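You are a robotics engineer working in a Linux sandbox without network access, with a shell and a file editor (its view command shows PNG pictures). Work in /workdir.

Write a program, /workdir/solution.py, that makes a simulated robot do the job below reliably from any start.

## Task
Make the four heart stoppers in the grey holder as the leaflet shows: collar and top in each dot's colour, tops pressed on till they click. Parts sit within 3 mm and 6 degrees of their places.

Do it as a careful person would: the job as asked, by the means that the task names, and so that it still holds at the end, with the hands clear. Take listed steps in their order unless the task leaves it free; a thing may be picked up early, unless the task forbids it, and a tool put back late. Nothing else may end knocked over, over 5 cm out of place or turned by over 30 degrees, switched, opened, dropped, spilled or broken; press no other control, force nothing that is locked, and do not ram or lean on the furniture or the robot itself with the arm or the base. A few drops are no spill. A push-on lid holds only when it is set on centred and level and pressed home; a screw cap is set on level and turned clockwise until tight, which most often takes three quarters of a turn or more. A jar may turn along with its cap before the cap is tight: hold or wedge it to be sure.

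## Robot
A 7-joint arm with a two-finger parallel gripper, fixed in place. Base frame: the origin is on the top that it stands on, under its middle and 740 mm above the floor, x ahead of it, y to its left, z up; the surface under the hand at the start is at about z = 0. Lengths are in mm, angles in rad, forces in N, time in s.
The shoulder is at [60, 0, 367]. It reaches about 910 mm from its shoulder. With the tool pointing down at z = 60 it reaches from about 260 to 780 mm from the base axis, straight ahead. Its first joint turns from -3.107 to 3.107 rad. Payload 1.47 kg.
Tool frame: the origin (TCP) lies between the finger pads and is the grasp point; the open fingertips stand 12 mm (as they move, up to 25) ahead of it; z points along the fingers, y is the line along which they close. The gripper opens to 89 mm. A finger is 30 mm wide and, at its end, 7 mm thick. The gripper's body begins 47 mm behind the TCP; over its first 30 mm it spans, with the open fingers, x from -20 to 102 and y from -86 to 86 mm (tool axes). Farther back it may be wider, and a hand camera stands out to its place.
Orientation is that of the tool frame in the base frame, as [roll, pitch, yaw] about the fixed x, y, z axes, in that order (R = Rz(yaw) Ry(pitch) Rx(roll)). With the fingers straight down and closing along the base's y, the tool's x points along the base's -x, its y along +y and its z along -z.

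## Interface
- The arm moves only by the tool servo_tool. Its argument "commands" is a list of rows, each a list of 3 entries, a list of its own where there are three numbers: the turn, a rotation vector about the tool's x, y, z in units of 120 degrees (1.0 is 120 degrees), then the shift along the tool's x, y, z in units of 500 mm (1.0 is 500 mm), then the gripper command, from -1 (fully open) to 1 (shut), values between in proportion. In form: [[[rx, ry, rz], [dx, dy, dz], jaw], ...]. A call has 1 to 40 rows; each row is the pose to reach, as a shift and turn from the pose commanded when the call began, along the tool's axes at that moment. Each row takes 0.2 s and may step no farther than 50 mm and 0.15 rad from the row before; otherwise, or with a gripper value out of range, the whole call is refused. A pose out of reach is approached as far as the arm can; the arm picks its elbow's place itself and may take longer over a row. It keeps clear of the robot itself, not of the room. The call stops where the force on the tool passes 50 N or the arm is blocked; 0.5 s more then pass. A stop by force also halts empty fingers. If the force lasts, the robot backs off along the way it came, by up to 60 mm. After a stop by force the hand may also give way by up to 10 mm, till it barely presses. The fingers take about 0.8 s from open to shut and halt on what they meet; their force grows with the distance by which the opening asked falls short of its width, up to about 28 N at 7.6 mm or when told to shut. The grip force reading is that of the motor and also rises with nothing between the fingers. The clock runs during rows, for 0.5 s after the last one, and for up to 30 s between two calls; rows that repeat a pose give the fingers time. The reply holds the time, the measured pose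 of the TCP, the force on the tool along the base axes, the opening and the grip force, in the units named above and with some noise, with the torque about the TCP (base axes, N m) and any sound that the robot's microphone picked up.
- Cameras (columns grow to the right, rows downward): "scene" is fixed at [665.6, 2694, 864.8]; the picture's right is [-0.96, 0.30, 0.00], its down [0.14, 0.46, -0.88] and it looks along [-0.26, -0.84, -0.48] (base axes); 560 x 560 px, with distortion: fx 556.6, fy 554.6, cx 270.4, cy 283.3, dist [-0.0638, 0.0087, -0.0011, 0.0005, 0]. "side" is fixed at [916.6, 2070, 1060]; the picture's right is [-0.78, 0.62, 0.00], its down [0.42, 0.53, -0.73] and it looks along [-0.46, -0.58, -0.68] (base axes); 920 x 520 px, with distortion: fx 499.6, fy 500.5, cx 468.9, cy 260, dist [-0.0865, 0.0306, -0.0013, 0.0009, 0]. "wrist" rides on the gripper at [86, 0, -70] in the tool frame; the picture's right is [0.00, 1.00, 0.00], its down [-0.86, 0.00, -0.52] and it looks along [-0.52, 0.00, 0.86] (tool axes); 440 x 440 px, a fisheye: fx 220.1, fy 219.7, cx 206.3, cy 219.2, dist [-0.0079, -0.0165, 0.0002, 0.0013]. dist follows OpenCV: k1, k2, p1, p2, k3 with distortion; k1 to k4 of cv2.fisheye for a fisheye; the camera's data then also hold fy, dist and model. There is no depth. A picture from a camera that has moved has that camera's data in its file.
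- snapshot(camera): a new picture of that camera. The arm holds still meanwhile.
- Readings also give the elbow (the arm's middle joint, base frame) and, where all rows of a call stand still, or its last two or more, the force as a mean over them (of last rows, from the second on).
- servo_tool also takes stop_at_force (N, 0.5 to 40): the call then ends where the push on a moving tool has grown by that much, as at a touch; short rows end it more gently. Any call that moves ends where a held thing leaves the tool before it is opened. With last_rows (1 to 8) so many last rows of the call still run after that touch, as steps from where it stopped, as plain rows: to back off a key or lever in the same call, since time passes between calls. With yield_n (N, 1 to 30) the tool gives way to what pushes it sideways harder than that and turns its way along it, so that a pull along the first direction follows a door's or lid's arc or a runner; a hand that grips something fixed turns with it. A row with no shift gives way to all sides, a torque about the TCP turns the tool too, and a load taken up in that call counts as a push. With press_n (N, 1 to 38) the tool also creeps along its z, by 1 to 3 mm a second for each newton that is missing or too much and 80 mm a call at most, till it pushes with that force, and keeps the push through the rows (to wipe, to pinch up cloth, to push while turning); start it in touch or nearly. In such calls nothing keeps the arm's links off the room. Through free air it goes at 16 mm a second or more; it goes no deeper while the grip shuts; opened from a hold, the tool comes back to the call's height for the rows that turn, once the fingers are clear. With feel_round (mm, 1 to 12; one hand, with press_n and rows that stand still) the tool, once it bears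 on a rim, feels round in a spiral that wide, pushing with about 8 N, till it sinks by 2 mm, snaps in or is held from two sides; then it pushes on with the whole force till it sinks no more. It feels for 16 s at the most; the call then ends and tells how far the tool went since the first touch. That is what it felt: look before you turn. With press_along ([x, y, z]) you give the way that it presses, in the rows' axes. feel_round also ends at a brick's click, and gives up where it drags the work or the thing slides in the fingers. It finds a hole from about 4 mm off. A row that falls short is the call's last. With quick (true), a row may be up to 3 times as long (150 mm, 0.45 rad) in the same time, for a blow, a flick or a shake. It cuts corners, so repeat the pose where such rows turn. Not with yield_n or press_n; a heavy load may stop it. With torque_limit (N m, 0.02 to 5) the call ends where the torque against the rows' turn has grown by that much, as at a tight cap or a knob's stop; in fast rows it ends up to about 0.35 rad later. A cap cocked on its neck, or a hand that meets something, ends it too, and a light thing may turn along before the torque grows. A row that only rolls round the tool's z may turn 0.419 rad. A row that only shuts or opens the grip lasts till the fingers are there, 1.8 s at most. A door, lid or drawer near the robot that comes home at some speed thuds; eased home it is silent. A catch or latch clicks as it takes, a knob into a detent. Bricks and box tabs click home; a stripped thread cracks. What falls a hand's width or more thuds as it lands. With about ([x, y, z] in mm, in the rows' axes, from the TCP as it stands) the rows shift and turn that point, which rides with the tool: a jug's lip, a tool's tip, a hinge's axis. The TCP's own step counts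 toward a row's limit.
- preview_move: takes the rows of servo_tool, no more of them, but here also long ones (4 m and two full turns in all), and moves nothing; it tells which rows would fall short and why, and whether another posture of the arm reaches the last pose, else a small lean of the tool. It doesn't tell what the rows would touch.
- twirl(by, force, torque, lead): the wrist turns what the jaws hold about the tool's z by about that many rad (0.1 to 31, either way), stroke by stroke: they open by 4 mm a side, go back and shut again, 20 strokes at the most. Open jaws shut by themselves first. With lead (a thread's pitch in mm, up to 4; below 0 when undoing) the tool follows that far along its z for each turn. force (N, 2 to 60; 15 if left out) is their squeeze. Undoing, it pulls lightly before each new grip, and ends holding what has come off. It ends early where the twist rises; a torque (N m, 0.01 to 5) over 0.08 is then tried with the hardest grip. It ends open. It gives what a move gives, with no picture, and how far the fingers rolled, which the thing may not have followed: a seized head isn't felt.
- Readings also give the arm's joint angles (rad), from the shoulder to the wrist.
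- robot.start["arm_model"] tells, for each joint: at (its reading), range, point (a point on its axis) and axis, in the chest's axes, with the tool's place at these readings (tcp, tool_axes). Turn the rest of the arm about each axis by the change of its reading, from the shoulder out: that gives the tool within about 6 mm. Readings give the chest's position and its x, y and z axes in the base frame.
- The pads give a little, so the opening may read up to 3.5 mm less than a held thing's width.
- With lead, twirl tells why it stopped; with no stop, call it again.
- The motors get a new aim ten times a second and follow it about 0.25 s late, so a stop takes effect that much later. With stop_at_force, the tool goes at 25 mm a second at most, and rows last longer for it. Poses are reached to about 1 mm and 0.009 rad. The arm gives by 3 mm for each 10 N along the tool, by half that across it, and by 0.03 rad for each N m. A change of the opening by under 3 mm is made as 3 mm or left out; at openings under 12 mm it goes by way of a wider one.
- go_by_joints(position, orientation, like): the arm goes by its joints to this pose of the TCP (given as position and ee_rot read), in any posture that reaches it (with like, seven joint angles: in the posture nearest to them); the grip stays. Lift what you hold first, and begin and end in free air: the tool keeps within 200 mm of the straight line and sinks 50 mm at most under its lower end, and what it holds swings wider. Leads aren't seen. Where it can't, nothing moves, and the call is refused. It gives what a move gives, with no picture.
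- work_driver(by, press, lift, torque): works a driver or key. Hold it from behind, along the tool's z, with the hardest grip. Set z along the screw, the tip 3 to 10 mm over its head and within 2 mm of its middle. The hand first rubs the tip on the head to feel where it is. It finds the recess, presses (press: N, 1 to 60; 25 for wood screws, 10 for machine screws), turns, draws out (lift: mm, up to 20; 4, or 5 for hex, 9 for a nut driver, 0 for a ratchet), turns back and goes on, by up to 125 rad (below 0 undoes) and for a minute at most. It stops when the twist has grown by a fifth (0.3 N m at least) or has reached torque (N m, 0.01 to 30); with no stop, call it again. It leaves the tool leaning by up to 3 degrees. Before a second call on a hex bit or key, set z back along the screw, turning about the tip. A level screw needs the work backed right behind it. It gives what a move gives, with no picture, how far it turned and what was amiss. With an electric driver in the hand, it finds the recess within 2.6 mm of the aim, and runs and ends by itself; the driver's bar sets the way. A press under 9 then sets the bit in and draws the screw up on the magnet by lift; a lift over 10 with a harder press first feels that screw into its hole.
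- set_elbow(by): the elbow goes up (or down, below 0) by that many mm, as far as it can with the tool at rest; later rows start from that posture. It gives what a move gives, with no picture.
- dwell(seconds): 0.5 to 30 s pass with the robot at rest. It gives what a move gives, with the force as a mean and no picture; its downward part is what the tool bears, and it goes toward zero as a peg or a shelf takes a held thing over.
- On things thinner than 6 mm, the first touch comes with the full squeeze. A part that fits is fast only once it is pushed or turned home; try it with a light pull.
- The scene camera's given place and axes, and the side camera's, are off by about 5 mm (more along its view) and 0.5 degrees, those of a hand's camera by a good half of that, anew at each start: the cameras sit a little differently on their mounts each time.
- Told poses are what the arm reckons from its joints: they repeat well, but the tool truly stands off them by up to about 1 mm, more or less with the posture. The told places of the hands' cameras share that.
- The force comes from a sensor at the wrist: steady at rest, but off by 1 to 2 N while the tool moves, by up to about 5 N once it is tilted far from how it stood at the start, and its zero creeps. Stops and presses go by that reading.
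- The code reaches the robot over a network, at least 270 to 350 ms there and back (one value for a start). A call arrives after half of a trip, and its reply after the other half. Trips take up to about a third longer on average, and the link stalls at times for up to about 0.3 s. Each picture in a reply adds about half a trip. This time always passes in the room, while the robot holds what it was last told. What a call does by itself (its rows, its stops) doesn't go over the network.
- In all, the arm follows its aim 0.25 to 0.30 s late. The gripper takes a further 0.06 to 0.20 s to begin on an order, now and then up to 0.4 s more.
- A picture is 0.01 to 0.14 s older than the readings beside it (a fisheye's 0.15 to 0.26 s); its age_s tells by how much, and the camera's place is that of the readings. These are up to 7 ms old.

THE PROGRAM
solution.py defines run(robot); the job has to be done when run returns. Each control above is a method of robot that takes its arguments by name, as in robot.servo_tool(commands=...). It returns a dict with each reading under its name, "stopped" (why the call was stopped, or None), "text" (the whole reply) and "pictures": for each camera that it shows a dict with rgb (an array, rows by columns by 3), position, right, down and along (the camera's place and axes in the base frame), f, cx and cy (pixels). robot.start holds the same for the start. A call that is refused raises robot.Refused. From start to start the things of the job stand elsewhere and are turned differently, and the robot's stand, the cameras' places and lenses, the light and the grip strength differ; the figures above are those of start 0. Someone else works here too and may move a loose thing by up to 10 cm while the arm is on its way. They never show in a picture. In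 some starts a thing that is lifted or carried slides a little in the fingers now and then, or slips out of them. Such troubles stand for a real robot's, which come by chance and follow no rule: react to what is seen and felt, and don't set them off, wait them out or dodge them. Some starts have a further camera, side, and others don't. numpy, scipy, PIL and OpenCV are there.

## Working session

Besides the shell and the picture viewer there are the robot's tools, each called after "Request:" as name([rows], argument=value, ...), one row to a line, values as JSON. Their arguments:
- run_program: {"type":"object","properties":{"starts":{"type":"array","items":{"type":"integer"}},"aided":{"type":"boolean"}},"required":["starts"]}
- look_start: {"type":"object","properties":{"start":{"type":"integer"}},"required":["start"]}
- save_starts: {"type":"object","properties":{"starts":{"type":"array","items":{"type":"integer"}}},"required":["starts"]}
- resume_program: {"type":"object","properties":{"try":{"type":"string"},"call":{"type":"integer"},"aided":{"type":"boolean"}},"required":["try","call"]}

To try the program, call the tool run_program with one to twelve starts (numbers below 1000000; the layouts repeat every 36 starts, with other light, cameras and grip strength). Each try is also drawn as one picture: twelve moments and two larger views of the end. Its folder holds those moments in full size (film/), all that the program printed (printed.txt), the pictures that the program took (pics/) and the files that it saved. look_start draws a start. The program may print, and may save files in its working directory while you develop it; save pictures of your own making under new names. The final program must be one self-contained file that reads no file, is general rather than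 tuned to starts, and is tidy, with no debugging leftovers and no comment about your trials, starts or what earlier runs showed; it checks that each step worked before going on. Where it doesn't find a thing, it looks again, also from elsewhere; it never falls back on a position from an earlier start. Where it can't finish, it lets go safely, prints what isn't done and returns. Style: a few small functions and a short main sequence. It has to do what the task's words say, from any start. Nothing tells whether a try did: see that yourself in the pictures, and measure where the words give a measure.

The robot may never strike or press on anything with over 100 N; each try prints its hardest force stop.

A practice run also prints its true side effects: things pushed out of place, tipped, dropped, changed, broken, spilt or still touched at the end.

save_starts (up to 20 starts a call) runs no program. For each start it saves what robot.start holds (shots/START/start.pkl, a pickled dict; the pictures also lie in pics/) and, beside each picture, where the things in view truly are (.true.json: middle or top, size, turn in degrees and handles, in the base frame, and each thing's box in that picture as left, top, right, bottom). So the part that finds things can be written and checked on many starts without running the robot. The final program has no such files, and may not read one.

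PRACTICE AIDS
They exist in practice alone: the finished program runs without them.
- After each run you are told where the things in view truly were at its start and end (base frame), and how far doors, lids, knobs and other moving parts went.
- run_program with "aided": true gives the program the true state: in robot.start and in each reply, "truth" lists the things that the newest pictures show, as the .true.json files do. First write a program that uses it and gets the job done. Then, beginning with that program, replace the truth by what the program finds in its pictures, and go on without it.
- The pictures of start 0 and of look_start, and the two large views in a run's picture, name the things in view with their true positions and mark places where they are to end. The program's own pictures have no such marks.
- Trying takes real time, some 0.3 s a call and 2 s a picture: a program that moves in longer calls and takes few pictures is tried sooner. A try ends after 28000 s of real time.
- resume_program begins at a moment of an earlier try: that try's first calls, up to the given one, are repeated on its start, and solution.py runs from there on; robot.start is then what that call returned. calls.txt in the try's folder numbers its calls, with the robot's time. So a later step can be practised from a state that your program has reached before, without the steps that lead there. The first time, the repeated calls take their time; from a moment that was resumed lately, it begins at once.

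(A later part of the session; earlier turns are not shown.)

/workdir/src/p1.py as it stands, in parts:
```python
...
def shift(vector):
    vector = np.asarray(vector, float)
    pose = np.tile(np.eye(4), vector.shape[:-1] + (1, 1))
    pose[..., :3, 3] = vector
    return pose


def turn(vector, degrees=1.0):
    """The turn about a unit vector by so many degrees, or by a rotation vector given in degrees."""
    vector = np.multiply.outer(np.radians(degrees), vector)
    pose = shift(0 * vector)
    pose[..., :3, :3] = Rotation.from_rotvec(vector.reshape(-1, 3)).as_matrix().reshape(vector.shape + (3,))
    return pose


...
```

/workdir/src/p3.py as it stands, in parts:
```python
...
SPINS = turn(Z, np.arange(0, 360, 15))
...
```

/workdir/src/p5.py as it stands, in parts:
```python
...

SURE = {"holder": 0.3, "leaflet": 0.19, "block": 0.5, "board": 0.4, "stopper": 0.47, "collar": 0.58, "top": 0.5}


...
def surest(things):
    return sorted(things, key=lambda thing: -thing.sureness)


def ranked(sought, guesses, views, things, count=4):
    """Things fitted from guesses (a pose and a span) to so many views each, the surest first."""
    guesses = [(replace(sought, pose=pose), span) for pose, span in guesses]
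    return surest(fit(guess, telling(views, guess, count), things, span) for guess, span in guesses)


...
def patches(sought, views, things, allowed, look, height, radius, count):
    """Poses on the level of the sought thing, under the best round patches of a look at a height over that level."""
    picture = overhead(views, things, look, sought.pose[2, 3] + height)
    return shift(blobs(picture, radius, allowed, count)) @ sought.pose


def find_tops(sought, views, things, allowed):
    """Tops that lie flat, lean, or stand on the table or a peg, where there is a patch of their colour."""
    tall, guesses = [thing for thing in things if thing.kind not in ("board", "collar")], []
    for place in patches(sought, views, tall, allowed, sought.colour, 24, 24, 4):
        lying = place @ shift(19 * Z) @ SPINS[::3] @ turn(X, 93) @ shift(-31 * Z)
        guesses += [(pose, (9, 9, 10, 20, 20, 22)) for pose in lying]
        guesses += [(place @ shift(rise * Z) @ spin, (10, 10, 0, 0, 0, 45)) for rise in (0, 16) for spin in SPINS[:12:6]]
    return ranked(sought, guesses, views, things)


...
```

```bash
cd /workdir && cat src/p7.py
```

```text
# ---------------------------------------------------------------- keeping track of the table

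FINDERS = {"holder": find_holder, "leaflet": find_leaflet, "block": find_wood, "board": find_wood,
           "collar": find_collars, "top": find_tops, "stopper": find_stoppers}
LOOKOUTS = np.array([turn(Z, way) @ turn(Y, tilt) @ turn(Z, spin) @ DOWN @ shift(-height / np.cos(np.radians(tilt)) * Z)
                     for way, tilt, height, spin in grid(range(0, 360, 45), (0, 20, 40), (140, 200), range(0, 360, 60))])


def ring(radius, height, bearings, side):
    """Tool poses on a ring round the shoulder, the camera looking along it."""
    return shift(SHOULDER) @ turn(Z, np.array(bearings)) @ shift([radius, 0, height]) @ turn(Z, 90 * side) @ DOWN


def distinct(things):
    """The things without those that stand at the place of an earlier one."""
    return [thing for count, thing in enumerate(things) if all(norm(thing.middle - other.middle) > 30 for other in things[:count])]


class Scene:
    """Where the things are, and the pictures taken since the last of them was moved."""

    def __init__(self, arm):
        self.arm, self.views, self.things = arm, [], [Thing("stand", None, np.eye(4))]
        self.holder, self.colours, self.spots, self.missed, self.pressed, self.stale = None, None, None, [], set(), True

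    def loose(self, kind):
        return [thing for thing in self.things if thing.kind == kind and thing.slot is None]

    def seated(self, kind):
        return {thing.slot: thing for thing in self.things if thing.kind == kind and thing.slot is not None}

    @property
    def due(self):
        """The kind of part whose turn it is in the leaflet's order, or None when all are in."""
        return next((kind for kind in SEAT_HEIGHT if len(self.seated(kind)) < 4), None)

    def others(self, part):
        return [thing for thing in self.things if thing is not part]

    def look(self):
        self.views.append(self.arm.look())
        return self.views[-1]

    def rate_lookouts(self, poses):
        costs, joints = postures(self.arm, poses, poses, self.things)
        return np.where(clearance(moved_balls(poses, self.arm.balls()), self.things) > 20, costs, np.inf), joints

    def tour(self, poses):
        """Looks from each of the poses that can be reached."""
        for pose in poses:
            costs, joints = self.rate_lookouts(pose[None])
            if np.isfinite(costs[0]):
                self.arm.travel(pose, joints[0], self.things)
                self.look()

    def inspect(self, point, count):
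        """Looks at a point from nearby, from as many new sides."""
        poses = shift(point) @ LOOKOUTS
        eyes = where(poses @ shift(CAMERA)) - point
        for _ in range(count):
            costs = self.rate_lookouts(poses)[0] + norm(eyes, axis=1) / 40
            for view in self.views:
                costs += 5 * np.exp(-(norm(point + eyes - where(view.pose), axis=1) / 110) ** 2)
            self.tour(poses[[costs.argmin()]])

    def candidates(self, kind, colour, region, support):
        """What may be things of a kind in a region of the table map, on the table itself or on a support."""
        size = SHAPES[support.kind][0].high if support else 0 * Z
        if support:
            region = region & (abs(moved(inv(support.pose), TABLE)) <= size).all(2)
        return FINDERS[kind](Thing(kind, colour, shift(size * Z)), self.views, self.others(support), region)

    def search(self, kind, colour=None, count=1, looks=0, near=None):
        """Up to so many things of a kind that the pictures show for sure, with a few closer looks at doubtful ones."""
        region = norm(TABLE - SHOULDER, axis=2) < 920
        if near is not None:
            region &= norm((TABLE - near)[..., :2], axis=2) < 40
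        elif self.holder:
            region &= norm(TABLE - self.holder.middle, axis=2) < (460 if kind == "leaflet" else 600)
        supports = [thing for thing in self.things if thing.kind in ("holder", "block", "board") and kind in SEAT_HEIGHT]
        for left in range(looks, -1, -1):
            found = distinct(self.candidates(kind, colour, region, None))[:count]
            if sum(thing.sureness > SURE[kind] for thing in found) < count and (not left or left < looks):
                found += [thing for support in supports for thing in self.candidates(kind, colour, region, support)]
            found = distinct(surest(found))[:count]
            doubtful = [thing for thing in found if thing.sureness < SURE[kind] + 0.05]
            if not (left and doubtful):
                break
            for thing in doubtful:
                self.inspect(thing.middle, 2)
        return [thing for thing in found if thing.sureness > SURE[kind]]

    def set_holder(self, holder):
        """Takes a new pose of the holder, and moves the parts in it along."""
        for part in self.things:
            if part.slot is not None:
                part.pose = holder.pose @ inv(self.holder.pose) @ part.pose
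        self.things, self.holder = self.others(self.holder) + [holder], holder

    def overview(self):
        """Looks round from high up, one way and if need be the other, till the holder and the leaflet are known."""
        here = bearing(where(self.arm.pose) - SHOULDER)
        side, self.views = -np.sign(here) or 1, []
        for way in (side, -side):
            poses = ring(360, 330, [here, *way * np.arange(-112.5, 113, 25)], way)
            self.tour([pose for pose in poses if not self.holder or way != side or norm(where(pose) - self.holder.middle) < 600])
            here, leaflets = bearing(where(self.arm.pose) - SHOULDER), self.loose("leaflet")
            self.things = [thing for thing in self.things if thing.kind == "stand" or thing.slot is not None]
            holders = self.search("holder")
            for holder in holders:
                self.set_holder(holder)
            self.things += self.search("leaflet") or leaflets
            if holders and self.loose("leaflet"):
                return
        raise Setback("the holder and the leaflet are not both in sight")

    def check_seats(self):
        """Looks at the holder from four sides, and notes which parts sit in it."""
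        sides = turn(Z, bearing(self.holder.middle - SHOULDER) + np.array([45, 135, 225, 315]))
        self.tour(shift(self.holder.middle + 150 * Z) @ sides @ DOWN @ shift(-30 * X))
        if not self.colours:
            calibrate(self.views, self.holder)
            self.colours = dot_colours(telling(self.views, self.holder, 4), self.holder)
        self.set_holder(self.refit(self.holder, telling(self.views, self.holder, 4), 2))
        for slot, colour in enumerate(self.colours):
            stack = [part for part in self.things if part.slot == slot]
            if stack and not self.sits(stack[-1], 0.6):
                self.things.remove(stack.pop())
                self.pressed.discard(slot)
            for kind in list(SEAT_HEIGHT)[len(stack):][:1]:
                part = Thing(kind, None if kind == "stopper" else colour, self.holder.pose @ seat(kind, slot), slot)
                self.things += [part] * self.sits(part, 1)

    def sits(self, part, strictness):
        """Whether the pictures show a part at its seat."""
        found = fit(part, telling(self.views, part, 4), self.others(part), (1.5, 1.5, 2, 0, 0, 4 * (part.kind == "top")))
        return bool(found.sureness > strictness * SURE[part.kind] and norm(found.middle - part.middle) < 6)

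    def survey(self):
        """Finds everything anew; it looks harder for the kind whose turn it is."""
        self.overview()
        self.check_seats()
        self.tour(ring(600, 250, bearing(self.holder.middle - SHOULDER) + np.arange(-60, 61, 20), 1))
        for leaflet in self.loose("leaflet"):
            leaflet.pose = fit(leaflet, telling(self.views, leaflet, 8), self.others(leaflet), (15, 15, 0, 0, 0, 2)).pose
        for kind in ("block", "board"):
            self.things += self.search(kind)
        for kind, colour in itertools.product(("collar", "top"), COLOURS):
            if self.colours.index(colour) not in self.seated(kind):
                self.things += self.search(kind, colour, looks=2 * (kind == self.due))
        if len(self.seated("stopper")) < 4:
            self.things += self.search("stopper", count=4 - len(self.seated("stopper")), looks=3)
        self.map_table()
        self.stale = False

    def map_table(self):
        """Notes coloured clutter that is none of the known things, and the spots where the table is seen to be bare."""
        apart = np.all([norm((TABLE - thing.middle)[..., :2], axis=2) > 110 for thing in self.things], 0)
        coloured = overhead(self.views, self.things, "any", 25)
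        bare = cv2.erode(blur(overhead(self.views, self.things, "table", 0), 1.5), np.ones((27, 27))) > 0.6
        self.things += [Thing("clutter", None, shift(place)) for place in blobs(coloured, 30, apart & (blur(coloured, 2) > 0.3), 8)]
        self.spots = TABLE[::8, ::8][(bare & (abs(norm(TABLE - SHOULDER, axis=2) - 455) < 165))[::8, ::8]]

    def free_spots(self, part):
        """A few places on the bare table, near the holder and the part, with room round them and far from what was missed."""
        balls = np.column_stack([self.spots + 5 * Z, np.zeros(len(self.spots))])[:, None]
        room = np.minimum(clearance(balls, self.others(part), 100), clearance(balls, self.missed[-1:] * self.stale, 200) - 100)
        costs, chosen = norm(self.spots - self.holder.middle, axis=1) + norm(self.spots - part.middle, axis=1) / 3 - 8 * room, []
        for index in np.argsort(costs):
            if room[index] > 50 and len(chosen) < 8 and all(norm(self.spots[index] - other) > 60 for other in chosen):
                chosen.append(self.spots[index])
        return chosen

    def refit(self, thing, views, shifts):
        """The thing as the views show it near where it is thought to be."""
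        turns = {"holder": 1.5, "top": 8}.get(thing.kind, 0 if thing.upright else 8)
        return fit(thing, views, self.others(thing), (shifts, shifts, 0, 0, 0, turns))

    def miss(self, thing):
        self.missed.append(replace(thing))
        return Setback(f"the {thing} is no longer where it was")

    def confirm(self, thing, shifts):
        """The thing as the newest picture shows it; it has to be there."""
        found = self.refit(thing, self.views[-1:], shifts)
        if found.sureness < 0.7 * SURE[thing.kind]:
            raise self.miss(thing)
        return found

    def check_around(self, point):
        """Makes sure that nothing that the newest picture shows well near a point has been moved."""
        view = self.views[-1]
        for thing in self.things:
            shown = norm(view.pixels(thing.middle[None]) - view.centre) < 0.8 * view.focal[0] and norm(thing.middle - point) < 220
            doubted = any(norm(thing.middle - other.middle) < 8 for other in self.missed)
            if shown and not doubted and thing.kind in SURE and thing.slot is None:
                found = self.refit(thing, [view], 3)
                if found.shown > 100 and found.sureness < 0.4 * SURE[thing.kind]:
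                    raise self.miss(thing)
```

```bash
cd /workdir && cat src/p8.py; cat dev.py
```

```text
# ---------------------------------------------------------------- the steps of the job

ENGAGED = {"stopper": 34, "collar": 24, "top": 12}
PECKS = [radius * turn(Z, angle)[:3, 0] for radius, step in ((0, 360), (1.7, 60), (0, 360), (3.3, 30)) for angle in range(0, 360, step)]


def lying_rests(scene, part, spots):
    """Poses in which a lying part can be laid down again, and how hard it then is to grip it for standing it up."""
    if part.kind == "top":
        height, tilt, roll, slope = 10, 93 * np.sign(part.pose[2, 1]), 0, -0.5
    else:
        height, tilt, roll, slope = 14, 77, 90 - bearing(part.pose[2, :2]), -0.75
    rest = shift(height * Z) @ turn(X, tilt) @ turn(Z, roll) @ shift(-MIDDLE[part.kind] * Z)
    poses = (shift(spots)[:, None] @ SPINS[::3] @ rest).reshape(-1, 4, 4)
    holds, widths, costs, _ = grips(part)
    handy = (2 * abs(holds[:, 2, 2] - slope) - holds[:, 2, 0] + costs).argmin()
    return poses, np.minimum(rate(scene.arm, poses @ holds[handy], widths[handy] + 18, scene.others(part), way_back)[0], 8)


def goals_for(scene, part, slots):
    """Where a part may go next: poses, their costs, and the slot of each or None for a rest on the table."""
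    spins, rises = FLIPS if part.kind == "top" else SPINS, (2, 12) if part.kind == "stopper" else (0,)
    goals = [(shift(rise * Z) @ scene.holder.pose @ seat(part.kind, slot) @ spin, rise / 8, slot)
             for slot in slots for spin in spins for rise in rises if part.upright or part.kind != "top"]
    spots, detour = scene.free_spots(part), 7 if goals else 0
    goals += [(shift(spot) @ spin, detour + 4 * (part.kind == "stopper"), None) for spot in spots for spin in SPINS[::2]]
    if spots and not part.upright and part.kind != "collar":
        goals += [(pose, cost + 6 + detour, None) for pose, cost in zip(*lying_rests(scene, part, spots))]
    if not goals:
        raise Setback(f"there is no room for the {part}")
    poses, costs, slots = zip(*goals)
    return np.array(poses), np.array(costs), slots


def study(scene, top):
    """Looks closely at a top that doesn't stand, to be sure how it lies."""
    scene.inspect(top.middle, 2)
    scene.things.remove(top)
    found = scene.search("top", top.colour, near=top.middle)
    if not found:
        raise scene.miss(top)
    top.pose = fit(found[0], telling(scene.views, top, 5), scene.things, (3, 3, 3, 6, 6, 6)).pose
    scene.things.append(top)


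def sight(scene, part):
    """Finds a part again in a new picture, and checks what stands round it."""
    scene.look()
    part.pose = scene.confirm(part, 5).pose
    scene.check_around(part.middle)


def pick(scene, part, grip):
    arm = scene.arm
    arm.jaws(grip.opening)
    arm.travel(way_back(part.pose @ grip.hold, HOVER), grip.joints, scene.things)
    sight(scene, part)
    arm.move(way_back(part.pose @ grip.hold, 50), touch=5)
    if not arm.stopped:
        sight(scene, part)
        arm.move(way_back(part.pose @ grip.hold, 15), part.pose @ grip.hold, step=3, touch=5)
    goal = part.pose @ grip.hold
    if norm(where(arm.pose) - where(goal)) < 3:
        arm.jaws(0)
        if abs(arm.gap - grip.width) < 4:
            part.pose = shift(arm.pose[:3, 1] * (arm.pose[:3, 1] @ (where(arm.pose) - where(goal)))) @ part.pose
            arm.load, arm.grip, scene.views = part, replace(grip, hold=inv(part.pose) @ arm.pose), []
            scene.things.remove(part)
        else:
            arm.jaws(grip.opening)
    arm.move(*[way_back(goal, rise) for rise in (15, HOVER) if way_back(goal, rise)[2, 3] > arm.pose[2, 3]], step=10)
    if not arm.load:
        arm.failures.append(grip.joints)
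        raise Setback(f"the {part} could not be gripped")


def see_slide(scene):
    """Finds out from a new picture how far the part has slid down in the fingers, unless the camera looks that way."""
    arm, part, view = scene.arm, scene.arm.load, scene.look()
    ray = where(view.pose) - part.middle
    found = fit(replace(part, pose=straight_up(part.pose, -3)), [view], [], (0, 0, 8, 0, 0, 0))
    if ray[2] < 0.92 * norm(ray) and found.sureness > SURE[part.kind]:
        part.pose, arm.grip.hold = found.pose, inv(found.pose) @ arm.pose


def release(scene):
    """Opens the fingers and rises from the part."""
    arm = scene.arm
    scene.things += [arm.load] if arm.load else []
    arm.load, scene.views = None, []
    arm.jaws(arm.gap + 12)
    arm.move(straight_up(arm.aim, 20), straight_up(arm.aim, HOVER), step=10)


def let_go(scene):
    """Lowers whatever is in the hand till it touches, and leaves it there."""
    scene.arm.move(straight_up(scene.arm.aim, -scene.arm.aim[2, 3]), step=3, touch=3)
    release(scene)


def height_over(arm, goal):
    return arm.load.pose[2, 3] - goal[2, 3]


def set_down(scene, goal):
    """Lowers the part to a rest on the table and leaves it there."""
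    arm, part = scene.arm, scene.arm.load
    scene.look()
    scene.check_around(where(goal))
    arm.move(straight_up(goal @ arm.grip.hold, 20), touch=4)
    arm.move(straight_up(goal @ arm.grip.hold, -8), step=1.2, touch=3)
    if height_over(arm, goal) > 19:
        arm.move(straight_up(goal @ arm.grip.hold, HOVER))
        scene.things.append(Thing("clutter", None, shift(where(goal))))
        raise Setback(f"something is in the way of the {part}")
    release(scene)
    part.pose = shift((where(part.pose) - where(goal)) * [1, 1, 0]) @ goal
    sight(scene, part)


def thread(scene, goal):
    """Lowers the part into its hole or over its stud, trying round the place while it lands on the rim."""
    arm, depth, landings = scene.arm, ENGAGED[scene.arm.load.kind], []
    for offset in PECKS:
        tool = shift(offset) @ goal @ arm.grip.hold
        arm.move(straight_up(tool, max([depth + 8, *np.add(landings, 4)])), step=8, touch=4)
        arm.move(straight_up(tool, -3 * (arm.load.kind != "stopper")), step=1.2, touch=4)
        landings.append(height_over(arm, goal))
        if landings[-1] < 0.6 * max(depth, *landings):
            return
        arm.move(straight_up(arm.aim, 5))
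    arm.move(straight_up(arm.aim, 60))
    raise Setback(f"the {arm.load} does not go on")


def put_in(scene, goal, slot):
    """Puts the part in the hand at its seat; a top is pressed on as hard as the fingers can hold it."""
    arm, part = scene.arm, scene.arm.load
    place = inv(scene.holder.pose) @ goal
    for rise in (HOVER, ENGAGED[part.kind] + 34):
        if rise < HOVER:
            arm.move(straight_up(goal @ arm.grip.hold, rise), touch=5)
        see_slide(scene)
        scene.set_holder(scene.confirm(scene.holder, 3))
        goal = scene.holder.pose @ place
    thread(scene, goal)
    if part.kind == "top":
        landed = arm.aim
        arm.move(straight_up(landed, -13), step=1, touch=24)
        scene.pressed |= {slot} if arm.clicked else set()
        arm.move(straight_up(landed, -2))
    release(scene)
    part.pose = scene.holder.pose @ seat(part.kind, slot)
    scene.look()
    scene.confirm(part, 2)
    part.slot = slot


def press(scene, top):
    """Presses a top that sits on its stud from above, with the fingers shut, till it clicks or is all the way down."""
    arm = scene.arm
    poses = shift((49 + fingertip(0)) * Z) @ top.pose @ FLIPS @ DOWN
    costs, joints = rate(arm, poses, 0, scene.loose("leaflet"), straight_up)
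    home = poses[costs.argmin()]
    arm.jaws(0)
    arm.travel(straight_up(home, HOVER), joints[costs.argmin()], scene.things)
    scene.look()
    scene.confirm(scene.holder, 3)
    arm.move(straight_up(home, 10), touch=5)
    arm.move(straight_up(home, -16), step=1, touch=32)
    done = arm.clicked or arm.stopped and arm.pose[2, 3] < home[2, 3] + 1
    arm.move(straight_up(home, HOVER))
    if not done:
        raise Setback(f"the {top} does not click")
    scene.pressed.add(top.slot)


def carry(scene, slots):
    """Takes the part in the hand to one of the slots, or else to a rest on the table."""
    arm, part = scene.arm, scene.arm.load
    goals, costs, slots = goals_for(scene, replace(part, pose=arm.grip.taken), slots)
    cost, best, joints = choose_goal(arm, arm.grip.hold, arm.grip.width, goals, costs, scene.things)
    if not np.isfinite(cost):
        arm.failures.append(arm.grip.joints)
        let_go(scene)
        raise Setback(f"the {part} can be put nowhere as it is held")
    arm.travel(straight_up(goals[best] @ arm.grip.hold, HOVER), joints, scene.things)
    if slots[best] is None:
        set_down(scene, goals[best])
    else:
        put_in(scene, goals[best], slots[best])


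def slots_for(scene, part):
    """The slots that a part may go to now."""
    if part.kind != scene.due:
        return []
    if part.kind == "stopper":
        return [slot for slot in range(4) if slot not in scene.seated("stopper")]
    return [scene.colours.index(part.colour)]


def advance(scene):
    """Takes one part a move further; tops are stood up, the highest first, before the collars that they may lie on."""
    lying = sorted((top for top in scene.loose("top") if not top.upright), key=lambda top: -top.middle[2])
    ready = [part for part in scene.loose(scene.due) if part not in lying]
    for part in ready + lying if scene.due == "stopper" else lying + ready:
        if part in lying:
            study(scene, part)
        slots = slots_for(scene, part)
        grip = choose_grip(scene.arm, part, *goals_for(scene, part, slots)[:2], scene.things)
        if grip:
            pick(scene, part, grip)
            return carry(scene, slots)
    raise Setback("none of the parts needed next can be found and gripped")


def clear_hand(scene):
    """Gets the hand empty, shut and well above the table."""
    arm = scene.arm
    if arm.load:
        carry(scene, [])
    arm.move(straight_up(arm.aim, max(140 - arm.aim[2, 3], 0)))
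    arm.jaws(0)
    if arm.gap > 2:
        let_go(scene)
        arm.jaws(0)


def work(scene):
    """Does the next thing that is to be done; says whether the job is finished."""
    if scene.stale:
        clear_hand(scene)
        scene.survey()
    unpressed = [top for slot, top in scene.seated("top").items() if slot not in scene.pressed]
    if unpressed:
        press(scene, unpressed[0])
    elif scene.due:
        advance(scene)
    else:
        scene.check_seats()
        scene.stale = bool(scene.due)
        return len(scene.pressed) == 4
    return False


def leave(scene):
    """Puts down what is in the hand, and draws the arm up and back."""
    arm = scene.arm
    try:
        clear_hand(scene)
        joints = np.where([1, 0, 0, 0, 0, 0, 1], arm.joints, RAISED)
        arm.travel(arm.model.forward(joints[None])[0][0], joints, scene.things)
    except Setback as setback:
        print("While leaving:", setback)
    if arm.load:
        let_go(scene)


def run(robot):
    scene, setbacks = Scene(Arm(robot)), 0
    for _ in range(80):
        try:
            if setbacks > 20 or work(scene):
                break
        except Setback as setback:
            print("Setback:", setback)
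            setbacks, scene.stale = setbacks + 1, True
    leave(scene)
    undone = [f"{kind} at hole {slot + 1}" for kind in SEAT_HEIGHT for slot in range(4)
              if slot not in (scene.pressed if kind == "top" else scene.seated(kind))]
    print("Not done: " + ", ".join(undone) if undone else "All four heart stoppers are made.")


# ================================================================ DEV ONLY
import pickle, time, traceback, resource
np.set_printoptions(precision=1, suppress=True, linewidth=200)
_L = open("log.txt", "w"); _S = {"n": 0, "truth": [], "meta": [], "clock": 0, "last": {}}
_KIND = {'steel stopper': 'stopper', 'stopper holder': 'holder', 'drilled block': 'block', 'peg board': 'board'}
def _say(*a): print(f"[{_S['clock']:.0f}s p{_S['n']}]", *a, file=_L, flush=True)
def _centre(t): return where(t.pose @ shift({"stopper": 36, "collar": 6, "top": 24.5, "holder": 20, "block": 19, "board": 14}.get(t.kind, 0) * Z))
def _name(t): return {"top": f"{t.colour} heart top", "collar": f"{t.colour} collar"}.get(t.kind) or {v: k for k, v in _KIND.items()}.get(t.kind)
def _err(t):
    c = [o for o in _S["truth"] if o["name"] == _name(t)]
    s = f"{t} {_centre(t)} lean {lean(t.pose):.0f} sure {t.sureness:.2f}/{t.shown:.0f}"
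    if not c: return s
    o = min(c, key=lambda o: norm(np.array(o["centre"]) - _centre(t)))
    return s + f" ERR {_centre(t) - o['centre']} tilt {o['tilt']} dyaw {(bearing(t.pose[:3, 0]) - o['yaw'] + 90) % 180 - 90:.0f}"
class _Proxy:
    def __init__(s, r): s.r = r; s.start = r.start; s.Refused = r.Refused
    def __getattr__(s, name):
        def call(**k):
            t0 = time.time()
            try: rep = getattr(s.r, name)(**k)
            except s.Refused as e: _say("REFUSED", name, e, k if name != "servo_tool" else ""); raise
            _S["wait"] = _S.get("wait", 0) + time.time() - t0
            if name == "snapshot":
                _S["n"] += 1; _S["truth"] = rep.get("truth") or []
                for o in _S["truth"]:
                    if "steel" not in o["name"] and "poured" not in o["name"]:
                        p = _S["last"].get(o["name"])
                        if p and norm(np.subtract(p, o["centre"])) > 2.5 and not (_S.get("held") and _name(_S["held"]) == o["name"]): _say("   TRUTH moved", o["name"], p, "->", o["centre"], o["tilt"]); _S.update({"leaflet": "MOVED"} if "leaflet" in o["name"] else {})
                        _S["last"][o["name"]] = o["centre"]
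            else:
                _S["clock"] = rep["clock"]; _S["calls"] = _S.get("calls", 0) + 1
                _S.setdefault("path", []).append((_S["calls"] + _S["n"], name, rep["clock"], rep["position"], rep["joint angles"], rep["force"], rep["finger_gap"]))
                heard = [l for l in rep["text"].split("\n") if "heard" in l]
                if rep["stopped"] or heard: _say("   ", name, "call", _S["calls"] + _S["n"], rep["position"], "F", rep["force"], "gap", rep["finger_gap"], (rep["stopped"] or "")[:70 if "as was asked" not in (rep["stopped"] or "") else 20], heard)
            return rep
        return call
def _wrap(owner, name, after=None, before=None):
    g = globals(); f = g[name] if owner is None else getattr(owner, name)
    def w(*a, **k):
        if before: before(*a, **k)
        r = f(*a, **k)
        if after: after(r, *a, **k)
        return r
    g.__setitem__(name, w) if owner is None else setattr(owner, name, w)
def _keep(r, scene):
    a = scene.arm
    _S["meta"].append(dict(n=_S["n"], tool=a.pose, gap=a.gap, mount=a.mount.copy(), joints=a.joints, truth=_S["truth"], load=-1 if a.load else None,
                           things=[(t.kind, t.colour, t.pose, t.slot) for t in scene.things + [a.load] * bool(a.load)]))
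_wrap(Scene, "look", _keep)
_wrap(Scene, "survey", lambda r, s: _say("survey done: spots", len(s.spots), "clutter", [t.middle[:2].astype(int).tolist() for t in s.loose("clutter")], "mount", where(s.arm.mount), s.colours), lambda s: _say("SURVEY", s.due))
_wrap(Scene, "sits", lambda r, s, p, k: _say("  sits", p, p.slot, r, _S["fit"]))
def _fitted(r, g, *a): _S["fit"] = _err(r) + f" by {r.middle - g.middle}" if g.slot is not None else None
_wrap(None, "fit", _fitted)
_wrap(Scene, "search", lambda r, s, kind, colour=None, **k: _say("  find", kind, colour, [f"{_centre(t)} l{lean(t.pose):.0f} {t.sureness:.2f}" for t in r]))
_wrap(Scene, "refit", lambda r, s, t, *a: _say("  refit", _err(r), "by", r.middle - t.middle) if not (a[1:] == (3,) and r.sureness > 0.7 * SURE[t.kind] and (t.kind != "holder" or not s.arm.load)) and r.shown > 0 else None)
_wrap(None, "study", lambda r, s, t: _say("  study", _err(t)))
def _pick(s, p, g): _S["held"] = p; _S["last"].pop(_name(p), 0); _say("PICK", p, p.middle, f"cost {g.cost:.1f} width {g.width}/{g.opening} tilt {lean(p.pose @ g.hold @ DOWN):.0f}", g.joints)
_wrap(None, "pick", lambda r, s, p, g: _say("  gap", s.arm.gap), _pick)
def _pre(s): _S["hold"] = inv(s.arm.grip.hold) @ shift(MIDDLE[s.arm.load.kind] * Z)
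def _post(r, s):
    h = inv(s.arm.grip.hold) @ shift(MIDDLE[s.arm.load.kind] * Z); e = _err(s.arm.load)
    _say("  load", e, "by", where(h) - where(_S["hold"]))
_wrap(None, "see_slide", _post, _pre)
_wrap(None, "set_down", None, lambda s, g: _say("SET DOWN", where(g), f"lean {lean(g):.0f} tool tilt {lean(g @ s.arm.grip.hold @ DOWN):.0f}"))
_wrap(None, "put_in", None, lambda s, g, k: _say("PUT IN", k, where(g), f"tool tilt {lean(g @ s.arm.grip.hold @ DOWN):.0f}"))
_wrap(None, "thread", lambda r, s, g: _say("  threaded", f"{height_over(s.arm, g):.1f}", (where(s.arm.load.pose) - where(g))[:2]))
_wrap(None, "press", None, lambda s, t: _say("PRESS", t))
_init = Setback.__init__
Setback.__init__ = lambda s, m: (_say("SETBACK", m), _init(s, m))[1]
_run = run
def run(robot):
    t0 = time.time()
    try: _run(_Proxy(robot))
    except Exception: traceback.print_exc(); traceback.print_exc(file=_L)
    print(f"real {time.time() - t0:.0f} wait {_S.get('wait', 0):.0f} cpu {time.process_time():.0f} pics {_S['n']} clock {_S['clock']} MB {resource.getrusage(0).ru_maxrss // 1024} leaflet {_S.get('leaflet', 'still')}")
    _L.flush(); pickle.dump(_S["meta"], open("meta.pkl", "wb")); pickle.dump(_S["path"], open("path.pkl", "wb"))
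```

```bash
cd /workdir && cp -r src src_023 && python - <<'E'
import re
def sub(f, a, b):
    s = open(f).read(); assert s.count(a) == 1, (f, a, s.count(a)); open(f, "w").write(s.replace(a, b))
sub("src/p5.py", '''SURE = {"holder": 0.3, "leaflet": 0.19, "block": 0.5, "board": 0.4, "stopper": 0.47, "collar": 0.58, "top": 0.5}
''', '''SURE = {"holder": 0.3, "leaflet": 0.21, "block": 0.5, "board": 0.4, "stopper": 0.47, "collar": 0.58, "top": 0.5}
BEYOND_DOUBT = SURE | {"stopper": 0.52, "collar": 0.63, "top": 0.78}
''')
sub("src/p5.py", '''    tall, guesses = [thing for thing in things if thing.kind not in ("board", "collar")], []
    for place in patches(sought, views, tall, allowed, sought.colour, 24, 24, 4):
        lying = place @ shift(19 * Z) @ SPINS[::3] @ turn(X, 93) @ shift(-31 * Z)
        guesses += [(pose, (9, 9, 10, 20, 20, 22)) for pose in lying]
        guesses += [(place @ shift(rise * Z) @ spin, (10, 10, 0, 0, 0, 45)) for rise in (0, 16) for spin in SPINS[:12:6]]
    return ranked(sought, guesses, views, things)
''', '''    tall, found = [thing for thing in things if thing.kind not in ("board", "collar")], []
    for place in patches(sought, views, tall, allowed, sought.colour, 24, 24, 12):
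        lying = place @ shift(19 * Z) @ SPINS[::3] @ turn(X, 93) @ shift(-31 * Z)
        guesses = [(pose, (9, 9, 10, 20, 20, 22)) for pose in lying]
        guesses += [(place @ shift(rise * Z) @ spin, (10, 10, 0, 0, 0, 45)) for rise in (0, 16) for spin in SPINS[:12:6]]
        found = surest(found + ranked(sought, guesses, views, things))
        if found[0].sureness > BEYOND_DOUBT["top"]:
            break
    return found
''')
E
grep -h "sits.*top\|find top\|study" runs/023_*/log.txt | cut -c1-190 | head -120
```

```text
[56s p14]   sits stopper 0 False stopper [167.8 478.1  41.6] lean 0 sure 0.22/795 ERR [-91.2 -20.9   5.6] tilt 0 dyaw -23 by [ 2.4  1.5 -0.4]
[56s p14]   sits stopper 1 False stopper [162.7 412.4  41.3] lean 0 sure 0.27/796 ERR [75.7 -9.6  5.3] tilt 0 dyaw -14 by [-2.1 -2.2 -0.7]
[56s p14]   sits stopper 2 False stopper [163.1 354.5  43.6] lean 0 sure 0.27/803 ERR [ 76.1 -67.5   7.6] tilt 0 dyaw -14 by [-1.2  1.9  1.6]
[56s p14]   sits stopper 3 False stopper [161.3 289.5  42.5] lean 0 sure 0.18/799 ERR [  74.3 -132.5    6.5] tilt 0 dyaw -14 by [-2.4 -1.1  0.5]
[68s p17]   find top red ['[215.2 183.6  26.4] l91 0.84']
[68s p17]   find top yellow ['[ 30.9 393.6  10.6] l93 0.99']
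[68s p17]   find top teal ['[301.8 146.3  10.1] l94 0.95']
[68s p17]   find top purple ['[259.5 245.9  16.7] l78 0.91']
[230s p34]   find top red ['[214.6 183.9  26.1] l92 0.78']
[230s p34]   study red top [214.6 183.9  26.1] lean 92 sure 0.84/757 ERR [-0.4 -0.1  0.1] tilt 93 dyaw 0
[290s p40]   find top purple ['[259.4 245.3  16. ] l76 0.76']
[290s p40]   study purple top [259.7 245.2  16.1] lean 76 sure 0.91/790 ERR [-0.3  0.2  0.1] tilt 78 dyaw -2
[352s p51]   sits stopper 0 True stopper [165.6 476.2  41.3] lean 0 sure 0.60/791 ERR [-0.4  0.2 -0.7] tilt 0 dyaw 54 by [ 0.1 -0.5 -0.7]
[352s p51]   sits stopper 1 True stopper [165.4 414.6  39.1] lean 0 sure 0.63/776 ERR [-0.6  0.6 -2.9] tilt 0 dyaw -50 by [ 0.4 -0.2 -2.9]
[352s p51]   sits stopper 2 True stopper [164.5 352.2  40.2] lean 0 sure 0.68/782 ERR [-0.5  0.2 -1.8] tilt 0 dyaw 5 by [-0.  -0.5 -1.8]
[352s p51]   sits stopper 3 False stopper [162.9 289.1  44.5] lean 0 sure 0.19/816 ERR [ -2.1 -62.9   2.5] tilt 0 dyaw 5 by [-1.1 -1.6  2.5]
[364s p54]   find top red ['[ 52.8 578.   24.5] l0 0.97']
[364s p54]   find top yellow ['[ 30.5 393.7   9.7] l92 1.02']
[364s p54]   find top teal ['[301.9 145.9   9.3] l94 0.93']
[364s p54]   find top purple ['[269.6 229.5  10.3] l93 0.86']
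[404s p56]   find top purple ['[269.  229.1  10.5] l94 0.83']
[404s p56]   study purple top [268.9 229.1  10.5] lean 94 sure 0.86/755 ERR [-1.1  0.1  0.5] tilt 93 dyaw -2
[462s p62]   find top yellow ['[ 30.  394.1   9.4] l93 0.83']
[462s p62]   study yellow top [ 29.9 394.1   9.4] lean 93 sure 1.02/971 ERR [-1.1  0.1 -0.6] tilt 93 dyaw 1
[521s p68]   find top teal ['[301.1 146.1   9.7] l94 0.90']
[521s p68]   study teal top [301.  146.    9.6] lean 94 sure 0.93/643 ERR [ 0.   1.  -0.4] tilt 93 dyaw 0
[607s p80]   sits stopper 0 True stopper [165.9 476.2  40.8] lean 0 sure 0.63/793 ERR [-0.1  0.2 -1.2] tilt 0 dyaw 54 by [ 0.5 -0.4 -1.2]
[607s p80]   sits stopper 1 True stopper [165.7 414.2  40.6] lean 0 sure 0.66/782 ERR [-0.3  0.2 -1.4] tilt 0 dyaw -50 by [ 0.7 -0.4 -1.4]
[607s p80]   sits stopper 2 True stopper [164.7 351.9  39.8] lean 0 sure 0.68/779 ERR [-0.3 -0.1 -2.2] tilt 0 dyaw 5 by [ 0.2 -0.7 -2.2]
[607s p80]   sits stopper 3 False stopper [163.3 288.6  42.7] lean 0 sure 0.18/809 ERR [ -1.7 -63.4   0.7] tilt 0 dyaw 5 by [-0.7 -2.   0.7]
[619s p83]   find top red ['[ 52.7 577.9  24.5] l0 0.98']
[619s p83]   find top yellow ['[-172.   287.8   24.5] l0 0.86']
[619s p83]   find top teal ['[-42.5 320.   24.5] l0 0.80']
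[619s p83]   find top purple ['[-173.5  417.8   24.5] l0 0.82']
[689s p92]   sits stopper 0 True stopper [165.6 476.   41.6] lean 0 sure 0.63/797 ERR [-0.4  0.  -0.4] tilt 0 dyaw 54 by [ 0.2 -0.8 -0.4]
[689s p92]   sits stopper 1 True stopper [165.4 414.3  40.2] lean 0 sure 0.64/784 ERR [-0.6  0.3 -1.8] tilt 0 dyaw -50 by [ 0.5 -0.5 -1.8]
[689s p92]   sits stopper 2 True stopper [164.6 352.4  40.7] lean 0 sure 0.67/785 ERR [-0.4  0.4 -1.3] tilt 0 dyaw 5 by [ 0.2 -0.4 -1.3]
[689s p92]   sits stopper 3 False stopper [160.9 288.8  40.8] lean 0 sure 0.15/794 ERR [ -4.1 -63.2  -1.2] tilt 0 dyaw 5 by [-2.9 -2.  -1.2]
[701s p95]   find top red ['[ 52.7 577.8  24.5] l0 0.98']
[701s p95]   find top yellow ['[-171.4  288.6   24.5] l0 0.83']
[701s p95]   find top teal ['[-42.6 320.3  24.5] l0 0.81']
[701s p95]   find top purple ['[-173.4  418.1   24.5] l0 0.82']
[773s p104]   sits stopper 0 True stopper [165.7 476.5  40.3] lean 0 sure 0.64/787 ERR [-0.3  0.5 -1.7] tilt 0 dyaw 54 by [ 0.1 -0.2 -1.7]
[773s p104]   sits stopper 1 True stopper [165.1 414.2  41. ] lean 0 sure 0.62/785 ERR [-0.9  0.2 -1. ] tilt 0 dyaw -50 by [ 0.1 -0.5 -1. ]
[773s p104]   sits stopper 2 True stopper [164.7 352.5  41.1] lean 0 sure 0.64/786 ERR [-0.3  0.5 -0.9] tilt 0 dyaw 5 by [ 0.3 -0.3 -0.9]
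[773s p104]   sits stopper 3 False stopper [161.8 288.9  41.7] lean 0 sure 0.17/804 ERR [ -3.2 -63.1  -0.3] tilt 0 dyaw 5 by [-2.1 -1.9 -0.3]
[785s p107]   find top red ['[ 52.6 577.8  24.5] l0 0.99']
[785s p107]   find top yellow ['[-171.4  288.7   24.5] l0 0.82']
[785s p107]   find top teal ['[-42.6 320.4  24.5] l0 0.82']
[785s p107]   find top purple ['[-173.6  418.    24.5] l0 0.79']
[858s p116]   sits stopper 0 True stopper [165.6 476.1  41.4] lean 0 sure 0.64/791 ERR [-0.4  0.1 -0.6] tilt 0 dyaw 54 by [ 0.3 -0.6 -0.6]
[858s p116]   sits stopper 1 True stopper [165.3 413.9  41.3] lean 0 sure 0.63/786 ERR [-0.7 -0.1 -0.7] tilt 0 dyaw -50 by [ 0.5 -0.9 -0.7]
[858s p116]   sits stopper 2 True stopper [164.6 352.2  40.7] lean 0 sure 0.68/784 ERR [-0.4  0.2 -1.3] tilt 0 dyaw 5 by [ 0.3 -0.5 -1.3]
[858s p116]   sits stopper 3 False stopper [162.  289.1  41.9] lean 0 sure 0.19/801 ERR [ -3.  -62.9  -0.1] tilt 0 dyaw 5 by [-1.7 -1.6 -0.1]
[869s p119]   find top red ['[ 52.8 577.9  24.5] l0 0.98']
[869s p119]   find top yellow ['[-171.3  288.9   24.5] l0 0.83']
[869s p119]   find top teal ['[-42.8 320.4  24.5] l0 0.85']
[869s p119]   find top purple ['[-173.4  418.1   24.5] l0 0.80']
[941s p128]   sits stopper 0 True stopper [165.5 476.3  40.6] lean 0 sure 0.64/791 ERR [-0.5  0.3 -1.4] tilt 0 dyaw 54 by [ 0.2 -0.2 -1.4]
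[941s p128]   sits stopper 1 True stopper [165.4 414.2  39.4] lean 0 sure 0.67/781 ERR [-0.6  0.2 -2.6] tilt 0 dyaw -50 by [ 0.5 -0.3 -2.6]
[941s p128]   sits stopper 2 True stopper [164.5 352.   40.5] lean 0 sure 0.71/785 ERR [-0.5  0.  -1.5] tilt 0 dyaw 5 by [ 0.2 -0.5 -1.5]
[941s p128]   sits stopper 3 False stopper [163.1 288.6  43.1] lean 0 sure 0.17/812 ERR [ -1.9 -63.4   1.1] tilt 0 dyaw 5 by [-0.8 -2.   1.1]
[953s p131]   find top red ['[ 52.8 577.8  24.5] l0 0.98']
[953s p131]   find top yellow ['[-171.3  288.5   24.5] l0 0.81']
[953s p131]   find top teal ['[-42.9 320.   24.5] l0 0.83']
[953s p131]   find top purple ['[-173.4  417.8   24.5] l0 0.80']
[1027s p140]   sits stopper 0 True stopper [165.4 476.1  41.5] lean 0 sure 0.62/792 ERR [-0.6  0.1 -0.5] tilt 0 dyaw 54 by [ 0.1 -0.7 -0.5]
[1027s p140]   sits stopper 1 True stopper [165.1 414.6  40.4] lean 0 sure 0.61/782 ERR [-0.9  0.6 -1.6] tilt 0 dyaw -50 by [ 0.3 -0.2 -1.6]
[1027s p140]   sits stopper 2 True stopper [164.3 352.3  40.5] lean 0 sure 0.66/783 ERR [-0.7  0.3 -1.5] tilt 0 dyaw 5 by [ 0.  -0.5 -1.5]
[1027s p140]   sits stopper 3 False stopper [162.8 288.7  42.6] lean 0 sure 0.18/808 ERR [ -2.2 -63.3   0.6] tilt 0 dyaw 5 by [-0.9 -2.1  0.6]
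[1039s p143]   find top red ['[ 52.7 577.5  24.5] l0 0.97']
[1039s p143]   find top yellow ['[-171.2  288.7   24.5] l0 0.82']
[1039s p143]   find top teal ['[-42.8 320.3  24.5] l0 0.83']
[1039s p143]   find top purple ['[-173.1  417.8   24.5] l0 0.78']
[1111s p152]   sits stopper 0 True stopper [165.8 476.2  41. ] lean 0 sure 0.59/794 ERR [-0.2  0.2 -1. ] tilt 0 dyaw 54 by [ 0.3 -0.4 -1. ]
[1111s p152]   sits stopper 1 True stopper [166.  414.   41.3] lean 0 sure 0.60/784 ERR [ 0.   0.  -0.7] tilt 0 dyaw -50 by [ 1.1 -0.6 -0.7]
[1111s p152]   sits stopper 2 True stopper [164.5 352.   40.3] lean 0 sure 0.66/782 ERR [-0.5  0.  -1.7] tilt 0 dyaw 5 by [ 0.1 -0.6 -1.7]
[1111s p152]   sits stopper 3 False stopper [165.  287.7  40.3] lean 0 sure 0.18/804 ERR [  0.  -64.3  -1.7] tilt 0 dyaw 5 by [ 1.2 -2.9 -1.7]
[1122s p155]   find top red ['[ 52.5 577.9  24.5] l0 1.00']
[1122s p155]   find top yellow ['[-171.5  288.6   24.5] l0 0.83']
[1122s p155]   find top teal ['[-42.6 320.1  24.5] l0 0.83']
[1122s p155]   find top purple ['[-173.3  418.1   24.5] l0 0.78']
[1192s p164]   sits stopper 0 True stopper [165.6 475.9  41.6] lean 0 sure 0.59/796 ERR [-0.4 -0.1 -0.4] tilt 0 dyaw 54 by [ 0.1 -0.7 -0.4]
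[1192s p164]   sits stopper 1 True stopper [165.5 413.9  41.3] lean 0 sure 0.60/787 ERR [-0.5 -0.1 -0.7] tilt 0 dyaw -50 by [ 0.5 -0.7 -0.7]
[1192s p164]   sits stopper 2 True stopper [164.4 352.1  40.6] lean 0 sure 0.68/784 ERR [-0.6  0.1 -1.4] tilt 0 dyaw 5 by [-0.1 -0.6 -1.4]
[1192s p164]   sits stopper 3 False stopper [164.5 289.4  47.5] lean 0 sure 0.16/828 ERR [ -0.5 -62.6   5.5] tilt 0 dyaw 5 by [ 0.6 -1.3  5.5]
[1204s p167]   find top red ['[ 53.  577.6  24.5] l0 0.98']
[1204s p167]   find top yellow ['[-171.   288.4   24.5] l0 0.81']
[1204s p167]   find top teal ['[-42.7 320.3  24.5] l0 0.84']
[1204s p167]   find top purple ['[-172.9  417.8   24.5] l0 0.78']
[1277s p176]   sits stopper 0 True stopper [165.8 475.7  41.2] lean 0 sure 0.61/795 ERR [-0.2 -0.3 -0.8] tilt 0 dyaw 54 by [ 0.4 -0.9 -0.8]
[1277s p176]   sits stopper 1 True stopper [165.  414.1  41.3] lean 0 sure 0.64/788 ERR [-1.   0.1 -0.7] tilt 0 dyaw -50 by [ 0.1 -0.5 -0.7]
[1277s p176]   sits stopper 2 True stopper [164.7 352.   40.8] lean 0 sure 0.66/786 ERR [-0.3 -0.  -1.2] tilt 0 dyaw 5 by [ 0.3 -0.6 -1.2]
[1277s p176]   sits stopper 3 False stopper [165.  289.2  46.6] lean 0 sure 0.17/826 ERR [ -0.  -62.8   4.6] tilt 0 dyaw 5 by [ 1.1 -1.4  4.6]
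[1288s p179]   find top red ['[ 53.  577.6  24.5] l0 0.97']
[1288s p179]   find top yellow ['[-171.5  288.7   24.5] l0 0.82']
[1288s p179]   find top teal ['[-42.9 320.2  24.5] l0 0.83']
[1288s p179]   find top purple ['[-173.2  418.    24.5] l0 0.78']
[1359s p188]   sits stopper 0 True stopper [165.6 475.9  41.6] lean 0 sure 0.63/797 ERR [-0.4 -0.1 -0.4] tilt 0 dyaw 54 by [ 0.3 -0.7 -0.4]
[1359s p188]   sits stopper 1 True stopper [164.9 414.3  40.3] lean 0 sure 0.63/784 ERR [-1.1  0.3 -1.7] tilt 0 dyaw -50 by [ 0.1 -0.3 -1.7]
[1359s p188]   sits stopper 2 True stopper [164.3 352.2  40.9] lean 0 sure 0.65/786 ERR [-0.7  0.2 -1.1] tilt 0 dyaw 5 by [ 0.  -0.4 -1.1]
[1359s p188]   sits stopper 3 False stopper [163.7 289.1  47.5] lean 0 sure 0.16/829 ERR [ -1.3 -62.9   5.5] tilt 0 dyaw 5 by [-0.  -1.5  5.5]
[1371s p191]   find top red ['[ 52.6 577.8  24.5] l0 1.00']
[1371s p191]   find top yellow ['[-171.3  288.4   24.5] l0 0.82']
[1371s p191]   find top teal ['[-42.8 320.2  24.5] l0 0.84']
[1371s p191]   find top purple ['[-173.1  417.6   24.5] l0 0.80']
[1445s p200]   sits stopper 0 True stopper [165.7 476.3  40.8] lean 0 sure 0.63/788 ERR [-0.3  0.3 -1.2] tilt 0 dyaw 54 by [ 0.2 -0.4 -1.2]
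[1445s p200]   sits stopper 1 True stopper [165.4 414.3  39.9] lean 0 sure 0.64/779 ERR [-0.6  0.3 -2.1] tilt 0 dyaw -50 by [ 0.5 -0.3 -2.1]
[1445s p200]   sits stopper 2 True stopper [164.4 352.1  40.6] lean 0 sure 0.65/783 ERR [-0.6  0.1 -1.4] tilt 0 dyaw 5 by [ 0.1 -0.6 -1.4]
[1445s p200]   sits stopper 3 False stopper [163.3 288.6  44.3] lean 0 sure 0.16/814 ERR [ -1.7 -63.4   2.3] tilt 0 dyaw 5 by [-0.5 -2.1  2.3]
[1456s p203]   find top red ['[ 52.7 577.9  24.5] l0 0.99']
[1456s p203]   find top yellow ['[-171.2  288.7   25. ] l1 0.84']
[1456s p203]   find top teal ['[-42.8 320.2  24.5] l0 0.83']
[1456s p203]   find top purple ['[-173.8  417.9   24.5] l0 0.80']
[1528s p212]   sits stopper 0 True stopper [165.7 475.9  42.4] lean 0 sure 0.61/799 ERR [-0.3 -0.1  0.4] tilt 0 dyaw 54 by [ 0.2 -0.9  0.4]
[1528s p212]   sits stopper 1 True stopper [165.3 414.5  39.9] lean 0 sure 0.65/780 ERR [-0.7  0.5 -2.1] tilt 0 dyaw -50 by [ 0.3 -0.3 -2.1]
[1528s p212]   sits stopper 2 True stopper [164.6 352.3  40.9] lean 0 sure 0.63/785 ERR [-0.4  0.3 -1.1] tilt 0 dyaw 5 by [ 0.1 -0.6 -1.1]
[1528s p212]   sits stopper 3 False stopper [164.  288.5  42. ] lean 0 sure 0.18/808 ERR [ -1.  -63.5   0. ] tilt 0 dyaw 5 by [ 0.1 -2.4  0. ]
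[1541s p215]   find top red ['[ 52.7 577.9  24.5] l0 0.96']
[1541s p215]   find top yellow ['[-171.3  288.8   24.5] l0 0.83']
```

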